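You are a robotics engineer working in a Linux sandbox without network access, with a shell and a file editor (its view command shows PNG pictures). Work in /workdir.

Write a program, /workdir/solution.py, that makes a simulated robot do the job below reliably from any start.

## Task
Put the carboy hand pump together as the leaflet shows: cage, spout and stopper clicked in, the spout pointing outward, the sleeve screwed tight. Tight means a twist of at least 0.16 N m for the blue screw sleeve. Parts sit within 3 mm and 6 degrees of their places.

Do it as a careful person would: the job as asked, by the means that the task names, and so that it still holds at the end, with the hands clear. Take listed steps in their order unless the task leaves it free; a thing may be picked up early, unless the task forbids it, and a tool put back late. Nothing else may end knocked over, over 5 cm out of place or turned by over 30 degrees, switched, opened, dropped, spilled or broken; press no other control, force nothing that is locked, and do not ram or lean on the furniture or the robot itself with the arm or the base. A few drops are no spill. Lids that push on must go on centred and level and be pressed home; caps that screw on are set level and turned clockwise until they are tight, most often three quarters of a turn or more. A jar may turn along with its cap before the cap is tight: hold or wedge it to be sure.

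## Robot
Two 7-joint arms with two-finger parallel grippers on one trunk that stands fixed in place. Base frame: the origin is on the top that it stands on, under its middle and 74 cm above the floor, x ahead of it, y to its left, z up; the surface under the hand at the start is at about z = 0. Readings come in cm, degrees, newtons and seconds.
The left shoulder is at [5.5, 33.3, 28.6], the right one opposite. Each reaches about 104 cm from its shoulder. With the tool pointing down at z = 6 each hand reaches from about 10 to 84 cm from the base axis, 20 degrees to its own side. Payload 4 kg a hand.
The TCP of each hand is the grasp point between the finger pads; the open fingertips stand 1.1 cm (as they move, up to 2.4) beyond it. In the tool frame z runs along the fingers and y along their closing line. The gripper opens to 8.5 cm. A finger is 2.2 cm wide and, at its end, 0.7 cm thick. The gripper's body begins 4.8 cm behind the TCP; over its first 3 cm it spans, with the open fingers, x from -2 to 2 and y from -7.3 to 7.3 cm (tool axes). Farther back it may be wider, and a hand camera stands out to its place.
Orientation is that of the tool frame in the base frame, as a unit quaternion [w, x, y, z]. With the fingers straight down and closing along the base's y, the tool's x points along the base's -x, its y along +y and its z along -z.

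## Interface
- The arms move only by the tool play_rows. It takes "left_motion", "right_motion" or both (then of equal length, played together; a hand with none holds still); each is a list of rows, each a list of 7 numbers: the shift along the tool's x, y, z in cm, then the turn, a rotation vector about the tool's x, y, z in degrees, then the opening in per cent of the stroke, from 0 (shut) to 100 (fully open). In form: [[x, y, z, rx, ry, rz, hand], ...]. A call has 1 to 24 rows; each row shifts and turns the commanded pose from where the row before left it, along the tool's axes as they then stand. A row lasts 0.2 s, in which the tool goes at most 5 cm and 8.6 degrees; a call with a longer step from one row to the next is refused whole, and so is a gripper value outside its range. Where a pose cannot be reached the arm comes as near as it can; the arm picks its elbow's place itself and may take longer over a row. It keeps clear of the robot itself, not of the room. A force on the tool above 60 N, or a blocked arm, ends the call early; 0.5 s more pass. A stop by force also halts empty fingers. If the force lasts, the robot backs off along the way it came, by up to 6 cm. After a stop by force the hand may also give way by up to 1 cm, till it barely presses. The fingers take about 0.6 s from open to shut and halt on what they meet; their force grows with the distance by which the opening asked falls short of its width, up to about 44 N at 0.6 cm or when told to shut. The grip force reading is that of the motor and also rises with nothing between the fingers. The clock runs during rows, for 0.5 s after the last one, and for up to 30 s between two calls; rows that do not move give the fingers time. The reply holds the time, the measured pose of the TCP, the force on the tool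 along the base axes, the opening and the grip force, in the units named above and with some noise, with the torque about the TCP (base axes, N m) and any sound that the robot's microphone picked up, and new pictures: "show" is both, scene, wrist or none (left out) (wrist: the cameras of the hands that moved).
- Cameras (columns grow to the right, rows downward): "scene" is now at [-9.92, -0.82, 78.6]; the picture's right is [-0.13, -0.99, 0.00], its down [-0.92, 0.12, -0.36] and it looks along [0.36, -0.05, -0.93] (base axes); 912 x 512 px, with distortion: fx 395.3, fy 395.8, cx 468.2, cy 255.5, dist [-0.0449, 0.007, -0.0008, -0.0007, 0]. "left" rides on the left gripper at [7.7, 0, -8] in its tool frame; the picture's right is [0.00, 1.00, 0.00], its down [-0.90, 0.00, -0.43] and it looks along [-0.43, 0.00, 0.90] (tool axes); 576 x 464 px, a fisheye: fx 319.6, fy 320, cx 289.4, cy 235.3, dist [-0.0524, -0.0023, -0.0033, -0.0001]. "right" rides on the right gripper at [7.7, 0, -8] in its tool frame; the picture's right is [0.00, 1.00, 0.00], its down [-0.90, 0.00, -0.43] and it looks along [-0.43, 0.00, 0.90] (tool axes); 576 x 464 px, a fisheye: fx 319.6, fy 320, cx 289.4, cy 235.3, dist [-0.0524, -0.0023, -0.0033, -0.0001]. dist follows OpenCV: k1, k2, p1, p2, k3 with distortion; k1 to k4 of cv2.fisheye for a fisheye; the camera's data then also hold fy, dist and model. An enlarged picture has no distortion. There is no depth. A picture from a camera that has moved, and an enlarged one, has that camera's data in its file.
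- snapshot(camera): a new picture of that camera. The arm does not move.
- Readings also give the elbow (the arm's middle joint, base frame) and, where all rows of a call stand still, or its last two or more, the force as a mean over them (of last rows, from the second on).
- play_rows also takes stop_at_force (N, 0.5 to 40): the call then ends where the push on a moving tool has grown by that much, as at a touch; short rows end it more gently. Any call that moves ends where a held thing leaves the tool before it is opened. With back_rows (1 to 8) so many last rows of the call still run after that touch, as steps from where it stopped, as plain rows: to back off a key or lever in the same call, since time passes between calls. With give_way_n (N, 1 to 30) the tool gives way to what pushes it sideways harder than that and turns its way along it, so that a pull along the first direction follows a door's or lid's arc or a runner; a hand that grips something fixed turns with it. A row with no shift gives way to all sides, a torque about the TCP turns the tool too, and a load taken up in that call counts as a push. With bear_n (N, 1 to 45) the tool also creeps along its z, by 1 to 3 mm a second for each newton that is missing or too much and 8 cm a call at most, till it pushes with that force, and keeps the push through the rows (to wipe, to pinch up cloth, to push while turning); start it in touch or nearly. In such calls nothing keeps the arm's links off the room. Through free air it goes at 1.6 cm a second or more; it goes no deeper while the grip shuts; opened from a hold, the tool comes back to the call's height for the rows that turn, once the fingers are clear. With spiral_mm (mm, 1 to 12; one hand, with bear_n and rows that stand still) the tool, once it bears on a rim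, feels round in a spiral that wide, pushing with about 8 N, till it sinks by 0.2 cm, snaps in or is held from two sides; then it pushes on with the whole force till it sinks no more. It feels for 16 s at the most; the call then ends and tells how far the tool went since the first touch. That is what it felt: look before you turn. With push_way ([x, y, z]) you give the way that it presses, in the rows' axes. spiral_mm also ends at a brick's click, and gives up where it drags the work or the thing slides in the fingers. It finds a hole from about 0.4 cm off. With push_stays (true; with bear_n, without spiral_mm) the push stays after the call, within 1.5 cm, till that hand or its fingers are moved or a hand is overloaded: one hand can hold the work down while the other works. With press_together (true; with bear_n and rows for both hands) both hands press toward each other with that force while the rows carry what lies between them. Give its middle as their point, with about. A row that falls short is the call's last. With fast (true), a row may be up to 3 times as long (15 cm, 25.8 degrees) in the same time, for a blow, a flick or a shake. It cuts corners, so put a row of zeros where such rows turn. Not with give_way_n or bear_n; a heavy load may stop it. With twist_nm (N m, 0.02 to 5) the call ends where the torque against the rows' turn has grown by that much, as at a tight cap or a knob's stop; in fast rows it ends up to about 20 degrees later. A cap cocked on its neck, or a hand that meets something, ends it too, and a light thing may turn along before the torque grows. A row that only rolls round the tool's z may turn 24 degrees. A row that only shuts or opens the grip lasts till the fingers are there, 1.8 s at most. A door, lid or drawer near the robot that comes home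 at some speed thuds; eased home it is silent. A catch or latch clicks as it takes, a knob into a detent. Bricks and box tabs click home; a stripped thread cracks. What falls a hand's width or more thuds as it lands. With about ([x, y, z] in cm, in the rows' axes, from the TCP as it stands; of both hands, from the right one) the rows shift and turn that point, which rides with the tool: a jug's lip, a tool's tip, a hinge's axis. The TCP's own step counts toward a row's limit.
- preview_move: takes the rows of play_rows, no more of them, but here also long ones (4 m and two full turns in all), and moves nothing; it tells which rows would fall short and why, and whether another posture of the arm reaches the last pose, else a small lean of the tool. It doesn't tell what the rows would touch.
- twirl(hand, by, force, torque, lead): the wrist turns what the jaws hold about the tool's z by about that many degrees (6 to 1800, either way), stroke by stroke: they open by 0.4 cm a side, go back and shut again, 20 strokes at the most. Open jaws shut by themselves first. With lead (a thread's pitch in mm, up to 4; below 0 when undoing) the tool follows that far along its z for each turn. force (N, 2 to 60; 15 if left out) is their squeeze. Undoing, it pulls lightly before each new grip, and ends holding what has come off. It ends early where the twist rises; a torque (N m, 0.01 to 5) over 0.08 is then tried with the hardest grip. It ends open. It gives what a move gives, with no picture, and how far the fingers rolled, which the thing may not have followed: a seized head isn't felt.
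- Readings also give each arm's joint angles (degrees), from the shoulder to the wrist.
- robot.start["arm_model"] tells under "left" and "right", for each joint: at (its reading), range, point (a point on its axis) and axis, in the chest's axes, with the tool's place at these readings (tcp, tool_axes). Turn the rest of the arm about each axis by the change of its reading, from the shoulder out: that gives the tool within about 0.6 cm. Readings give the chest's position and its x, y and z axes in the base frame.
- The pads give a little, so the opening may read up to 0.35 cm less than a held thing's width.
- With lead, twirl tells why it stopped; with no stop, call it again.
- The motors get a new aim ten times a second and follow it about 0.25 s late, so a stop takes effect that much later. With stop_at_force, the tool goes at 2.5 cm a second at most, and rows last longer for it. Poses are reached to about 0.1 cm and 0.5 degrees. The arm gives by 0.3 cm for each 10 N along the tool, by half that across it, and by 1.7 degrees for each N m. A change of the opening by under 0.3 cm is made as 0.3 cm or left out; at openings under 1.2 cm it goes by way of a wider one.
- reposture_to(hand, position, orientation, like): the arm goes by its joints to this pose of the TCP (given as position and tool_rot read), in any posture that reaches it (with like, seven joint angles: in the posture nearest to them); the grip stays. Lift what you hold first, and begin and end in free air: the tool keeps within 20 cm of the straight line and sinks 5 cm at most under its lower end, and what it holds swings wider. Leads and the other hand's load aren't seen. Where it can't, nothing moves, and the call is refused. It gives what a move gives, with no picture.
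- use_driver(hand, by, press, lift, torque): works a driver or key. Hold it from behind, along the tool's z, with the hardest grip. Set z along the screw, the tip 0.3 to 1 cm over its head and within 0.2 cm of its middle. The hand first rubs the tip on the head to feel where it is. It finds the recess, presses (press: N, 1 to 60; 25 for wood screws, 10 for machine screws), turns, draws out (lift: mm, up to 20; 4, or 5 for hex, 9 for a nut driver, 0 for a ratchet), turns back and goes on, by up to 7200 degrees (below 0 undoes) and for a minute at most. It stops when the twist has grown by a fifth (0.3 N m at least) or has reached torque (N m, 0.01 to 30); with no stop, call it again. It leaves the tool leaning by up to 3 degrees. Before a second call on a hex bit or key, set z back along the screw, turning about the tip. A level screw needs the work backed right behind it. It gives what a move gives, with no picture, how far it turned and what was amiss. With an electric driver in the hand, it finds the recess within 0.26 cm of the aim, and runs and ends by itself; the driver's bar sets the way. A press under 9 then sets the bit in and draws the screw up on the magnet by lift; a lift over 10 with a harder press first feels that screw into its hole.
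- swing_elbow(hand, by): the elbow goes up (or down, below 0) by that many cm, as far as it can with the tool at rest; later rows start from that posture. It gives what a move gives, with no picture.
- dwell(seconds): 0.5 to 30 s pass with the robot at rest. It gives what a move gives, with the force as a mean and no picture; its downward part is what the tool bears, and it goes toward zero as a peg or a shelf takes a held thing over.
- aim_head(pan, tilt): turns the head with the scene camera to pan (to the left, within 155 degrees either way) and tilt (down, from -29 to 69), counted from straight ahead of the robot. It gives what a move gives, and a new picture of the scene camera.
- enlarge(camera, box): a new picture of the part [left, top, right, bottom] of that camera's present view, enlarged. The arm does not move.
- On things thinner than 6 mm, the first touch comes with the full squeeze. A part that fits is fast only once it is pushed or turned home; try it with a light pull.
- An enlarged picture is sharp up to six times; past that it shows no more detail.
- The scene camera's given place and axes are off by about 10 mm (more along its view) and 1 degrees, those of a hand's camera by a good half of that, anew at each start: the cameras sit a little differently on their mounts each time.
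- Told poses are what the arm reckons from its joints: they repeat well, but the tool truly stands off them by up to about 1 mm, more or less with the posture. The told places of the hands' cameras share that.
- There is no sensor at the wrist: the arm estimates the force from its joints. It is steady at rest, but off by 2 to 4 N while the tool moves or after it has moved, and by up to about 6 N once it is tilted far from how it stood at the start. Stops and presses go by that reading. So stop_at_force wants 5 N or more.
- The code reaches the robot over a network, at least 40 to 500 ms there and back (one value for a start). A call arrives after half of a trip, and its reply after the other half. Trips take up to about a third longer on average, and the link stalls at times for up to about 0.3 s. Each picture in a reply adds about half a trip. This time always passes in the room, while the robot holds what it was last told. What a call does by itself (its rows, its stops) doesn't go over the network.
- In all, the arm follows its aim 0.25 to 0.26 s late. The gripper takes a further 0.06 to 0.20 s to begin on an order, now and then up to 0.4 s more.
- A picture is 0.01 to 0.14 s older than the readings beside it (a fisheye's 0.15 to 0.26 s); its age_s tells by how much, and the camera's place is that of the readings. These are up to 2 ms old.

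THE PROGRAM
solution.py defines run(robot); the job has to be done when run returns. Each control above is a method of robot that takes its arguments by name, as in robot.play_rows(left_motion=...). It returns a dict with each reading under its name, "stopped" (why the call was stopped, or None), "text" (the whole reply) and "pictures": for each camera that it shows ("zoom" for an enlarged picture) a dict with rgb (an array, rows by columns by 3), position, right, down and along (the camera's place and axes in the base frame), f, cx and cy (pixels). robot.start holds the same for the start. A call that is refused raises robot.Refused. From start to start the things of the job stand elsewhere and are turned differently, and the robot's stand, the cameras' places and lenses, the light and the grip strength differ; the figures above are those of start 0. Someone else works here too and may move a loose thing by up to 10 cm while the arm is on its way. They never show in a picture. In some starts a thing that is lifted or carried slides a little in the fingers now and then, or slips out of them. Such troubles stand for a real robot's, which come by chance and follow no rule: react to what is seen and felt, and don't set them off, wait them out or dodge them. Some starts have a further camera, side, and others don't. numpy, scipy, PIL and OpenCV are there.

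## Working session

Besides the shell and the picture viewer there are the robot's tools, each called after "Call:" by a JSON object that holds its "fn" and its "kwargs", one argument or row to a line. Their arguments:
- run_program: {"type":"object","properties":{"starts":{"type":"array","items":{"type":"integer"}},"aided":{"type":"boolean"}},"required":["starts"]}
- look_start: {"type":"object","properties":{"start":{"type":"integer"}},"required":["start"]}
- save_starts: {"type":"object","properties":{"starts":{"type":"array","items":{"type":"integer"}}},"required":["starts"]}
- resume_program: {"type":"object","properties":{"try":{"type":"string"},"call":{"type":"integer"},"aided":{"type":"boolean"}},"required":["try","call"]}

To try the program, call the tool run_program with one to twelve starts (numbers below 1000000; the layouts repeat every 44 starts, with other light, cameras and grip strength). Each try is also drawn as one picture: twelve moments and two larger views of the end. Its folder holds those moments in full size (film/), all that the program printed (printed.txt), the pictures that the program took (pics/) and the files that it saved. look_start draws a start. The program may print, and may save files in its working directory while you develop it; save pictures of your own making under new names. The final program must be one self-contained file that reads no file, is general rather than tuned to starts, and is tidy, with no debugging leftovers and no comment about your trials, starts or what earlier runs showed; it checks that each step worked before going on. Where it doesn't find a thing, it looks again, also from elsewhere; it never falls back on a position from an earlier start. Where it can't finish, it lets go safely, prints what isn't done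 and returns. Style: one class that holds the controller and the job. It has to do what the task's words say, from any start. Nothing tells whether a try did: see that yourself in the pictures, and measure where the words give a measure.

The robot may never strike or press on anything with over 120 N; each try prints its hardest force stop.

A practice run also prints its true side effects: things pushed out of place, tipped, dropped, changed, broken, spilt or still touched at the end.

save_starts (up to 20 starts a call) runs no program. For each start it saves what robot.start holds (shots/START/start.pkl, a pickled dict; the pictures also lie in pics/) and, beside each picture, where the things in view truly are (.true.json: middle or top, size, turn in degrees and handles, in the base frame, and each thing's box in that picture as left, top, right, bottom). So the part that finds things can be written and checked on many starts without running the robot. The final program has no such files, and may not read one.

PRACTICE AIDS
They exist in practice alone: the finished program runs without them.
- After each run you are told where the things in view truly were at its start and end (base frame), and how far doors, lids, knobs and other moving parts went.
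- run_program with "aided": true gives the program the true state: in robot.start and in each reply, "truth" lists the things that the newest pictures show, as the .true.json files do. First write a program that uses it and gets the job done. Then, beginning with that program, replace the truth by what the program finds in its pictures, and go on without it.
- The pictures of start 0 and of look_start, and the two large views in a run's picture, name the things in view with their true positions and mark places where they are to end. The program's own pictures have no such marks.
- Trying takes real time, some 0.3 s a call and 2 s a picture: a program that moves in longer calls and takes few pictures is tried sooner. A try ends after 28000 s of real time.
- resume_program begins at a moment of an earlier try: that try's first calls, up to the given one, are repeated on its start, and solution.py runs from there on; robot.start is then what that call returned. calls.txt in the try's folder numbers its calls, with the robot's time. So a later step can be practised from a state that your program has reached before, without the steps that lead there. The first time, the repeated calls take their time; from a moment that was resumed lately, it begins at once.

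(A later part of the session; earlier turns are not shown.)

Call:
{"fn": "run_program", "kwargs": {
  "starts": [0,3,4,6,7,9,18,26],
  "aided": true
}}

```text
start 0: the program ran to its end; ended at 593 s after 282 calls; force stops 0; side effects: none; picture: runs/023_start0/film.png
truly, at the start (base frame, cm): hand pump body middle [19.0, 7.8, 3.7], turned -25.0 degrees; red mushroom valve middle [29.6, 32.5, 1.4], turned -9.0 degrees; pale blue bellows middle [17.7, 27.6, 2.7], turned 82.0 degrees; white push top middle [16.1, -15.3, 2.3], turned 162.0 degrees; white valve cage middle [24.2, 21.7, 1.7], turned -35.0 degrees; blue screw sleeve middle [26.5, -15.3, 3.1], turned -169.0 degrees; white spout middle [25.4, -23.4, 4.6], turned -2.0 degrees; red vent stopper middle [31.9, -25.2, 1.2], turned 130.0 degrees; hand pump leaflet middle [49.1, 3.1, 13.3], turned -89.0 degrees; spout parts tray middle [24.3, -18.5, 2.5], turned -92.0 degrees; valve parts tray middle [25.2, 28.2, 0.7], turned -89.0 degrees
truly, at the end (base frame, cm): hand pump body middle [19.0, 7.8, 3.7], turned -25.0 degrees; pale blue bellows middle [27.2, 29.6, 2.7], turned 77.0 degrees; white push top middle [16.1, -15.3, 2.3], turned 162.0 degrees; white valve cage middle [18.7, 7.9, 7.3], turned -61.0 degrees; blue screw sleeve middle [26.5, -15.3, 3.1], turned -169.0 degrees; white spout middle [25.4, -23.4, 4.6], turned -2.0 degrees; red vent stopper middle [31.9, -25.2, 1.2], turned 130.0 degrees; valve parts tray middle [25.2, 28.2, 0.7], turned -89.0 degrees; spout parts tray middle [24.3, -18.5, 2.5], turned -92.0 degrees
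[169] bellows: the bellows has moved
[185] bellows: the bellows is not where it was
[233] bellows: the bellows is not where it was
[254] bellows: the bellows is not where it was
[275] bellows: the bellows is not where it was
[282] Not done: bellows, top, sleeve, spout, stopper.

start 3: the program ran to its end; ended at 1742 s after 695 calls; force stops 0; side effects: none; picture: runs/023_start3/film.png
truly, at the start (base frame, cm): hand pump body middle [28.1, -8.0, 3.7], turned 171.0 degrees; red mushroom valve middle [27.0, 13.9, 1.4], turned 164.0 degrees; pale blue bellows middle [35.5, 20.6, 2.7], turned -123.0 degrees; white push top middle [25.5, -26.2, 2.3], turned -109.0 degrees; white valve cage middle [21.2, 9.7, 1.7], turned -149.0 degrees; blue screw sleeve middle [35.3, -24.4, 3.1], turned -82.0 degrees; white spout middle [31.2, -33.6, 4.6], turned 8.0 degrees; red vent stopper middle [23.6, -31.8, 1.2], turned 76.0 degrees; hand pump leaflet middle [54.7, -8.5, 13.3], turned -93.0 degrees; valve parts tray middle [30.0, 16.0, 0.7], turned -90.0 degrees; spout parts tray middle [29.3, -29.0, 2.5], turned -82.0 degrees
truly, at the end (base frame, cm): hand pump body middle [28.6, -3.6, 3.7], turned 82.0 degrees; white push top middle [28.5, -3.9, 11.7], turned -170.0 degrees; blue screw sleeve middle [28.5, -4.0, 8.7], turned 74.0 degrees; white spout middle [29.8, 4.5, 8.5], turned 81.0 degrees; red vent stopper middle [27.8, -8.9, 5.8], turned 12.0 degrees; spout parts tray middle [29.3, -29.0, 2.5], turned -82.0 degrees; valve parts tray middle [30.0, 16.0, 0.7], turned -90.0 degrees
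truly, parts that move: carboy pump slides from 0 (shut) to 30 (open) mm: -0 at the start, -0 to -0 on the way, -0 at the end
[182] bellows: the left arm was stopped: stopped (left hand): the held thing left the tool; the commanded pose is now the measured one
[263] sleeve: the sleeve has moved
[496] stopper: no free way for the right arm
[504] stopper: reposture_to was refused: it found no way there; nothing moved
[504] stopper: it or the body is not to be seen
[507] stopper: reposture_to was refused: it found no way there; nothing moved
[566] stopper: it or the body is not to be seen
[674] stopper: play_rows was refused: 48 is not a number from 1 to 45
[687] stopper: the body has moved
[695] Not done: stopper.

start 4: the program ran to its end; ended at 1202 s after 603 calls; force stops 0; side effects: none; picture: runs/023_start4/film.png
truly, at the start (base frame, cm): hand pump body middle [24.5, -6.9, 3.7], turned -159.0 degrees; red mushroom valve middle [30.0, 20.3, 1.4], turned 172.0 degrees; pale blue bellows middle [30.2, 9.2, 2.7], turned -91.0 degrees; white push top middle [28.2, -25.5, 2.3], turned 159.0 degrees; white valve cage middle [23.0, 12.1, 1.7], turned 19.0 degrees; blue screw sleeve middle [36.5, -26.6, 3.1], turned -90.0 degrees; white spout middle [31.2, -35.2, 4.6], turned 0.0 degrees; red vent stopper middle [24.3, -33.9, 1.2], turned 57.0 degrees; hand pump leaflet middle [54.8, -6.2, 13.3], turned -94.0 degrees; valve parts tray middle [28.2, 14.8, 0.7], turned -78.0 degrees; spout parts tray middle [30.0, -30.4, 2.5], turned -90.0 degrees
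truly, at the end (base frame, cm): hand pump body middle [24.7, -6.5, 3.7], turned 18.0 degrees; white push top middle [24.3, -6.6, 11.7], turned 12.0 degrees; blue screw sleeve middle [24.3, -6.6, 8.7], turned -146.0 degrees; white spout middle [32.5, -3.9, 8.5], turned 18.0 degrees; red vent stopper middle [37.9, 1.9, 1.0], turned 31.0 degrees; spout parts tray middle [30.0, -30.4, 2.5], turned -90.0 degrees; valve parts tray middle [28.2, 14.8, 0.7], turned -78.0 degrees
truly, parts that move: carboy pump slides from 0 (shut) to 30 (open) mm: -0 at the start, -0 to -0 on the way, -0 at the end
[494] stopper: no free way for the right arm
[500] stopper: reposture_to was refused: it found no way there; nothing moved
[500] stopper: it or the body is not to be seen
[557] stopper: no free way for the left arm
[574] stopper: the stopper is not where it was
[595] stopper: the stopper is not where it was
[603] Not done: stopper.

start 6: the program ran to its end; ended at 1323 s after 578 calls; force stops 0; side effects: none; picture: runs/023_start6/film.png
truly, at the start (base frame, cm): hand pump body middle [30.2, 1.5, 3.7], turned 115.0 degrees; red mushroom valve middle [26.1, 26.2, 1.4], turned 109.0 degrees; pale blue bellows middle [34.9, 30.5, 2.7], turned -173.0 degrees; white push top middle [22.2, -14.7, 2.3], turned -32.0 degrees; white valve cage middle [21.8, 27.0, 1.7], turned 80.0 degrees; blue screw sleeve middle [34.6, -17.3, 3.1], turned -12.0 degrees; white spout middle [30.7, -24.1, 4.6], turned 2.0 degrees; red vent stopper middle [23.2, -23.4, 1.2], turned 23.0 degrees; hand pump leaflet middle [53.7, 5.2, 13.3], turned -87.0 degrees; valve parts tray middle [28.7, 28.2, 0.7], turned -91.0 degrees; spout parts tray middle [29.2, -19.4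, 2.5], turned -88.0 degrees
truly, at the end (base frame, cm): hand pump body middle [31.2, 0.8, 3.7], turned -86.0 degrees; red mushroom valve middle [31.2, 1.2, 7.1], turned -142.0 degrees; pale blue bellows middle [31.2, 1.2, 8.3], turned -1.0 degrees; white push top middle [31.2, 1.2, 11.7], turned -131.0 degrees; white valve cage middle [31.2, 1.2, 7.3], turned 6.0 degrees; blue screw sleeve middle [31.2, 1.2, 8.7], turned 142.0 degrees; white spout middle [31.8, -7.3, 8.5], turned -86.0 degrees; red vent stopper middle [30.9, 6.1, 5.8], turned 84.0 degrees; valve parts tray middle [28.7, 28.2, 0.7], turned -91.0 degrees; spout parts tray middle [29.2, -19.4, 2.5], turned -88.0 degrees
[505] stopper: no free way for the left arm
[578] The pump is put together.

start 7: the program ran to its end; ended at 963 s after 502 calls; force stops 0; side effects: none; picture: runs/023_start7/film.png
truly, at the start (base frame, cm): hand pump body middle [46.4, -4.2, 3.7], turned -56.0 degrees; red mushroom valve middle [26.7, -8.3, 1.4], turned 160.0 degrees; pale blue bellows middle [29.0, -2.3, 2.7], turned -5.0 degrees; white push top middle [66.2, -2.7, 2.3], turned -91.0 degrees; white valve cage middle [21.9, 8.1, 1.7], turned -37.0 degrees; blue screw sleeve middle [64.3, 7.6, 3.1], turned 144.0 degrees; white spout middle [73.8, -0.8, 4.6], turned 83.0 degrees; red vent stopper middle [71.4, -7.1, 1.2], turned -77.0 degrees; hand pump leaflet middle [44.9, 23.6, 13.3], turned 0.0 degrees; valve parts tray middle [27.0, -0.6, 0.7], turned -4.0 degrees; spout parts tray middle [68.9, -1.5, 2.5], turned -6.0 degrees
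truly, at the end (base frame, cm): hand pump body middle [46.2, -3.1, 3.7], turned 50.0 degrees; red mushroom valve middle [46.0, -3.4, 7.1], turned -99.0 degrees; pale blue bellows middle [45.9, -3.4, 8.3], turned 149.0 degrees; white push top middle [45.9, -3.4, 11.7], turned 73.0 degrees; white valve cage middle [46.0, -3.4, 7.3], turned 118.0 degrees; blue screw sleeve middle [46.0, -3.4, 8.7], turned 28.0 degrees; white spout middle [51.5, 3.1, 8.5], turned 49.0 degrees; red vent stopper middle [42.8, -7.1, 5.8], turned -92.0 degrees; hand pump leaflet middle [44.9, 23.6, 13.3], turned 0.0 degrees
truly, parts that move: carboy pump slides from 0 (shut) to 30 (open) mm: -0 at the start, -0 to -0 on the way, -0 at the end
[346] spout: there is no way to take the spout
[502] The pump is put together.

start 9: the program ran to its end; ended at 985 s after 485 calls; force stops 0; side effects: none; picture: runs/023_start9/film.png
truly, at the start (base frame, cm): hand pump body middle [19.7, 2.5, 3.7], turned -25.0 degrees; red mushroom valve middle [16.5, 27.7, 1.4], turned 65.0 degrees; pale blue bellows middle [31.9, 17.1, 2.7], turned -53.0 degrees; white push top middle [18.1, -22.9, 2.3], turned -85.0 degrees; white valve cage middle [21.2, 24.8, 1.7], turned 157.0 degrees; blue screw sleeve middle [29.5, -22.4, 3.1], turned 86.0 degrees; white spout middle [26.6, -30.9, 4.6], turned 5.0 degrees; red vent stopper middle [17.4, -31.8, 1.6], turned -85.0 degrees; hand pump leaflet middle [50.0, 5.8, 13.3], turned -92.0 degrees; valve parts tray middle [24.5, 22.7, 0.7], turned -91.0 degrees; spout parts tray middle [24.9, -26.3, 2.5], turned -85.0 degrees; carboy pump middle [88.0, 31.0, 26.7], slid to -0.0 (shut 0.0, open 3.0)
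truly, at the end (base frame, cm): hand pump body middle [19.4, 3.5, 3.7], turned -126.0 degrees; red mushroom valve middle [19.6, 3.8, 7.1], turned 89.0 degrees; pale blue bellows middle [19.7, 3.8, 8.3], turned 135.0 degrees; white push top middle [19.6, 3.8, 11.7], turned -58.0 degrees; white valve cage middle [19.7, 3.8, 7.3], turned -163.0 degrees; blue screw sleeve middle [19.7, 3.8, 8.7], turned 36.0 degrees; white spout middle [14.7, -3.2, 8.5], turned -126.0 degrees; red vent stopper middle [22.5, 7.8, 5.8], turned -91.0 degrees; spout parts tray middle [24.9, -26.3, 2.5], turned -85.0 degrees; valve parts tray middle [24.5, 22.7, 0.7], turned -91.0 degrees; hand pump leaflet middle [50.0, 5.8, 13.3], turned -92.0 degrees
truly, parts that move: carboy pump slides from 0 (shut) to 30 (open) mm: -0 at the start, -0 to -0 on the way, -0 at the end
[485] The pump is put together.

start 18: the program ran to its end; ended at 1364 s after 688 calls; force stops 0; side effects: none; picture: runs/023_start18/film.png
truly, at the start (base frame, cm): hand pump body middle [26.8, 3.8, 3.7], turned -116.0 degrees; red mushroom valve middle [32.4, 29.7, 1.4], turned -25.0 degrees; pale blue bellows middle [32.9, 21.0, 2.7], turned -142.0 degrees; white push top middle [21.7, -18.4, 2.3], turned 89.0 degrees; white valve cage middle [24.1, 16.4, 1.7], turned 5.0 degrees; blue screw sleeve middle [33.0, -15.4, 3.1], turned 144.0 degrees; white spout middle [31.2, -25.0, 4.6], turned 3.0 degrees; red vent stopper middle [22.9, -23.6, 1.2], turned 69.0 degrees; hand pump leaflet middle [54.7, 0.8, 13.3], turned -88.0 degrees; valve parts tray middle [28.8, 24.7, 0.7], turned -77.0 degrees; spout parts tray middle [29.8, -20.3, 2.5], turned -87.0 degrees
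truly, at the end (base frame, cm): hand pump body middle [26.3, 3.6, 3.7], turned -75.0 degrees; pale blue bellows middle [26.2, 4.1, 8.3], turned 96.0 degrees; white push top middle [26.2, 4.0, 11.7], turned 8.0 degrees; blue screw sleeve middle [26.2, 4.0, 8.7], turned -126.0 degrees; white spout middle [28.4, -4.3, 8.5], turned -76.0 degrees; red vent stopper middle [24.9, 8.7, 5.9], turned 73.0 degrees; valve parts tray middle [28.8, 24.7, 0.7], turned -77.0 degrees; spout parts tray middle [29.8, -20.3, 2.5], turned -87.0 degrees
[533] stopper: play_rows was refused: 48 is not a number from 1 to 45
[565] stopper: play_rows was refused: 48 is not a number from 1 to 45
[611] stopper: play_rows was refused: 48 is not a number from 1 to 45
[643] stopper: play_rows was refused: 48 is not a number from 1 to 45
[675] stopper: play_rows was refused: 48 is not a number from 1 to 45
[688] Not done: stopper.

start 26: the program ran to its end; ended at 345 s after 192 calls; force stops 0; side effects: none; picture: runs/023_start26/film.png
truly, at the start (base frame, cm): hand pump body middle [30.6, 0.4, 3.7], turned 97.0 degrees; red mushroom valve middle [28.5, 23.9, 1.4], turned 164.0 degrees; pale blue bellows middle [38.7, 31.8, 2.7], turned 151.0 degrees; white push top middle [23.5, -14.7, 2.3], turned -124.0 degrees; white valve cage middle [21.2, 32.5, 1.7], turned 36.0 degrees; blue screw sleeve middle [34.4, -15.9, 3.1], turned -87.0 degrees; white spout middle [29.5, -24.8, 4.6], turned 3.0 degrees; red vent stopper middle [22.8, -24.3, 1.2], turned 45.0 degrees; hand pump leaflet middle [54.6, 6.2, 13.3], turned -91.0 degrees; valve parts tray middle [29.6, 30.4, 0.7], turned -97.0 degrees; spout parts tray middle [28.1, -20.1, 2.5], turned -87.0 degrees
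truly, at the end (base frame, cm): hand pump body middle [30.7, 0.3, 3.7], turned 97.0 degrees; red mushroom valve middle [30.7, 0.0, 7.1], turned -68.0 degrees; pale blue bellows middle [38.7, 31.8, 2.7], turned 151.0 degrees; white push top middle [23.5, -14.7, 2.3], turned -124.0 degrees; white valve cage middle [21.2, 32.5, 1.7], turned 36.0 degrees; blue screw sleeve middle [34.4, -15.9, 3.1], turned -87.0 degrees; white spout middle [29.5, -24.8, 4.6], turned 3.0 degrees; red vent stopper middle [22.8, -24.3, 1.2], turned 45.0 degrees; valve parts tray middle [29.6, 30.4, 0.7], turned -97.0 degrees; spout parts tray middle [28.1, -20.1, 2.5], turned -87.0 degrees
[118] cage: there is no way to take the cage
[125] cage: there is no way to take the cage
[171] cage: there is no way to take the cage
[178] cage: there is no way to take the cage
[185] cage: there is no way to take the cage
[192] Not done: cage, bellows, top, sleeve, spout, stopper.
```

```bash
cd /workdir; ls runs | tail -12; wc -l src/*.py; cat lg; cat dev/dbg.py
```

```text
022_start4
022_start6
022_start7
022_start9
023_start0
023_start18
023_start26
023_start3
023_start4
023_start6
023_start7
023_start9
   90 src/a_head.py
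   57 src/b_parts.py
  340 src/c_geom.py
  169 src/d_arm.py
  512 src/e_class.py
  548 src/f_job.py
 1716 total
#!/bin/bash
# lg RUN from to [grep-v pattern]
awk -F'[][]' -v a=$2 -v b=$3 '$2>=a && $2<=b' /workdir/runs/$1/log.txt | sed 's/array//g; s/np.float64//g; s/  */ /g; s/\[ /[/g; s/ \]/]/g' | grep -v -E "${4:-route|held#}" | cut -c1-${W:-150}

# ---- development wrapper ----
import sys,pickle,traceback,zlib,base64,time as _time
np.set_printoptions(precision=2,suppress=True,linewidth=220)
_H={'valve':2,'cage':2.6,'bellows':4.6,'top':3.7,'sleeve':5.3,'stopper':2}
LIMIT=3000; TRIES=5
class Debug(PumpFitter):
    def persist(s,what,action,tries): return super().persist(what,action,min(tries,TRIES))
    def __init__(s,robot):
        s.t0=_time.time(); s.truth={}; s.wall={}; s.n=0; s.log=[]; s.lines=open('log.txt','w'); s.note(robot.start); super().__init__(robot)
    def say(s,*a):
        print(f'[{s.n}]',*a,file=s.lines,flush=True)
    def note(s,r):
        for t in r.get('truth',[]): s.truth[t['name'].split()[-1] if 'tray' not in t['name'] else t['name']]=t
    def true(s,k):
        t=s.truth.get(k)
        if t is None: return None
        c=np.array(t['centre'],float)
        if k=='body': return shift(c[0],c[1],0)@spin(z=t['yaw'])@shift(-.415)
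        if k=='spout': return shift(c[0],c[1],t['foot_top_z'][0])@spin(z=t['yaw'])@shift(-3.15)
        return shift(*c)@spin(z=t['yaw'])@spin(x=-t['tilt'])@shift(z=-_H[k]/2)
    def err(s,k,pose):
        T=s.true(k)
        if T is None: return ''
        if k in _H: return f"err {carry(pose,[0,0,_H[k]/2])-s.truth[k]['centre']} tilt {lean_of(pose):.0f}/{s.truth[k]['tilt']}"
        return f'err {difference(T,pose)[[0,1,2,5]]}'
    def call(s,control,**a):
        s.n+=1; t=_time.time()
        if t-s.t0>LIMIT: raise RuntimeError('dev time limit')
        try: r=super().call(control,**a)
        except Setback as e: s.say('REFUSED',e); raise
        w=s.wall.setdefault(control,[0,0]); w[0]+=1; w[1]+=_time.time()-t
        s.note(r)
        extra=[l[:110] for l in r['text'].split('\n') if l.startswith(('heard','stopped')) and 'changed by as much' not in l]
        if extra: s.say(control,{k:v for k,v in a.items() if 'motion' not in k and k!='push_way'},extra)
        return r
    def view(s,hand,picture):
        v=super().view(hand,picture); v.n=s.n; v.k=s.k=getattr(s,'k',-1)+1; return v
    def keep(s,kind,name,view,pose,fit):
        s.log.append(dict(kind=kind,name=name,n=view.n,pose=pose,view={k:v for k,v in vars(view).items() if k not in('rgb','valid','maps')},gain=s.gains[view.hand],truth=s.true(name),fitted=dict(s.fitted),stand=s.stand,held={h:l and (l.name,s.tcp(h)@l.pose) for h,l in s.held.items()},q=fit and fit.quality))
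    def snapshot(s,hand):
        v=super().snapshot(hand); s.keep('snap','body',v,None,None); s.log[-1]['all']=dict(s.truth); return v
    def recognise(s,view,name,guesses,reach):
        f=super().recognise(view,name,guesses,reach)
        if f: s.say(f'see#{view.k}',view.hand[0],name,len(guesses),f.pose[:3,3],f'yaw {yaw_of(f.pose):.0f} lean {lean_of(f.pose):.0f} q {f.quality:.2f} share {f.share:.2f} sc {f.score:.1f}',s.err(name,f.pose))
        elif len(guesses)==1: s.say(f'unseen#{view.k}',name)
        s.keep('see',name,view,f.pose if f else guesses[0],f)
        return f
    def find_furniture(s,views):
        super().find_furniture(views)
        s.say('leaflet',None if s.leaflet is None else (s.leaflet[:2,3],round(yaw_of(s.leaflet))),'trays',[(t[:2,3],round(yaw_of(t))) for t in s.trays],[(t['centre'][:2],t['yaw']) for k,t in s.truth.items() if 'tray' in k or k=='leaflet'])
    def calibrate(s,hand):
        super().calibrate(hand); s.say('mount',hand,s.mount[hand],s.err('body',s.poses['body']))
    def route(s,hand,goal):
        t=_time.process_time(); p=super().route(hand,goal)
        s.say('route',hand,forward(s.arms[hand],goal)[0][:3,3],np.round(goal).astype(int),p and len(p),f'{_time.process_time()-t:.1f}s')
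        return p
    def plan(s,name,options,reluctance=1):
        t=_time.process_time(); p=super().plan(name,options,reluctance)
        s.say('PLAN',name,len(options),p and (p.hand,f'cost {p.cost:.1f} pitch {180-lean_of(p.option.grip.pose):.0f}',p.option.grip.pose[:3,3],None if p.body is None else difference(s.poses['body'],p.body)[[0,1,5]],p.hold and p.hold.index),f'{_time.process_time()-t:.1f}s')
        return p
    def pick(s,name,way):
        s.say('PICK',name,way.hand,f'open {way.opening:.1f} pitch {180-lean_of(way.grip.pose):.0f} lean {180-lean_of(way.stance.pose):.0f}'); super().pick(name,way)
    def put_down(s,hand,goal):
        r=super().put_down(hand,goal)
        if r: s.say('PUT',goal[:3,3],round(lean_of(goal)))
        return r
    def move_pump(s,goal):
        super().move_pump(goal); s.say('MOVED',difference(goal,s.poses['body']))
    def fit_held(s,view,name,pose):
        f=super().fit_held(view,name,pose); I=inverse(view.tcp)
        s.say(f'held#{view.k}',name,f'w {view.width}',f and (difference(I@pose,I@f.pose),f'q {f.quality:.2f}',s.err(name,f.pose)))
        s.keep('held',name,view,f.pose if f else pose,f); s.log[-1]['prior']=pose
        return f
    def glide(s,hand,target,step=2.,**o):
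        r=super().glide(hand,target,step,**o); d=difference(target,s.tcp(hand))
        if r or norm(d[:3])>.25 or step<.3: s.say('glide',hand,'STOP' if r else '','off',d[:3],'F',s.force(hand),'w',s.width(hand))
        return r
    def bear_down(s,hand,force,*a,**o):
        z=s.tcp(hand)[:3,3]; r=super().bear_down(hand,force,*a,**o); s.say('bear',hand,force,o,'moved',s.tcp(hand)[:3,3]-z,'F',s.force(hand),'other',s.force(OTHER[hand])); return r
    def inspect(s,hand,name):
        r=super().inspect(hand,name); t=s.truth.get(name); b=s.true('body')
        if hasattr(r,'view'): s.keep('seat',name,r.view,r.pose,r)
        s.say(f'SEAT#{s.k}',name,r.error,f'q {r.quality:.2f} share {r.share:.2f}',t and ('true',carry(inverse(b),t['centre']),t['tilt'],'yaw',wrap(t['yaw']-s.truth['body']['yaw']),'bodytilt',s.truth['body']['tilt'])); return r
    def run_sleeve(s):
        r=super().run_sleeve(); s.say('RUN',r,s.fitted['sleeve'][2,3],s.truth.get('sleeve',{}).get('centre')); return r
    def play(s,hand,steps,**o):
        r=super().play(hand,steps,**o)
        if getattr(s,'winding',0) and len(steps)==1 and steps[0][5]>1: s.winding.append((round(float(steps[0][5])),round(float(s.force(OTHER[hand])@s.poses['body'][:3,1]),1),s.state[hand+'_wrist_torque'][2],s.state[OTHER[hand]+'_wrist_torque'][2]))
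        return r
    def wind_up(s,hand):
        s.winding=[0]; r=super().wind_up(hand); s.say('WIND',r,s.winding[1:]); s.winding=0; return r
    def checkpoint(s):
        d={k:v for k,v in vars(s).items() if k not in('robot','t0','state','log','lines','wall','arms')}
        d['lens']={h:Record(**{k:(v.shape if k=='rgb' else v) for k,v in vars(l).items() if k not in('valid','maps')}) for h,l in s.lens.items()}
        pickle.dump(d,open(f'state_{s.n}.pkl','wb'))
    def step(s,name):
        s.say('STEP',name); s.checkpoint(); super().step(name)
    def get_ready(s):
        if not RESUME: super().get_ready()
    def free_hands(s):
        s.say('SETBACK'); super().free_hands()
import builtins
def run(robot):
    t0=_time.time(); c0=_time.process_time()
    if RESUME:
        st=pickle.loads(zlib.decompress(base64.b64decode(RESUME))); robot.start.setdefault('arm_model',st.pop('arm_model'))
    d=globals().get('Trial',Debug)(robot)
    if RESUME:
        vars(d).update(st); d.k=-1; d.note(robot.start)
        for l in d.lens.values(): l.rgb=np.zeros(l.rgb,np.float32)
    def pr(*a):
        builtins.print(f'[{d.n}]',*a); d.say('PRINT',*a)
        if sys.exc_info()[0] not in(None,Setback): d.say(traceback.format_exc()[-900:])
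    globals()['print']=lambda *a,**k: builtins.print(*a,**k) if k else pr(*a)
    try: d.work()
    except Exception: print(traceback.format_exc()[-900:])
    d.say('WALL',{k:(n,round(t)) for k,(n,t) in d.wall.items()},'total',round(_time.time()-t0),'cpu',round(_time.process_time()-c0))
    pickle.dump(d.log,open('log.pkl','wb'))
```

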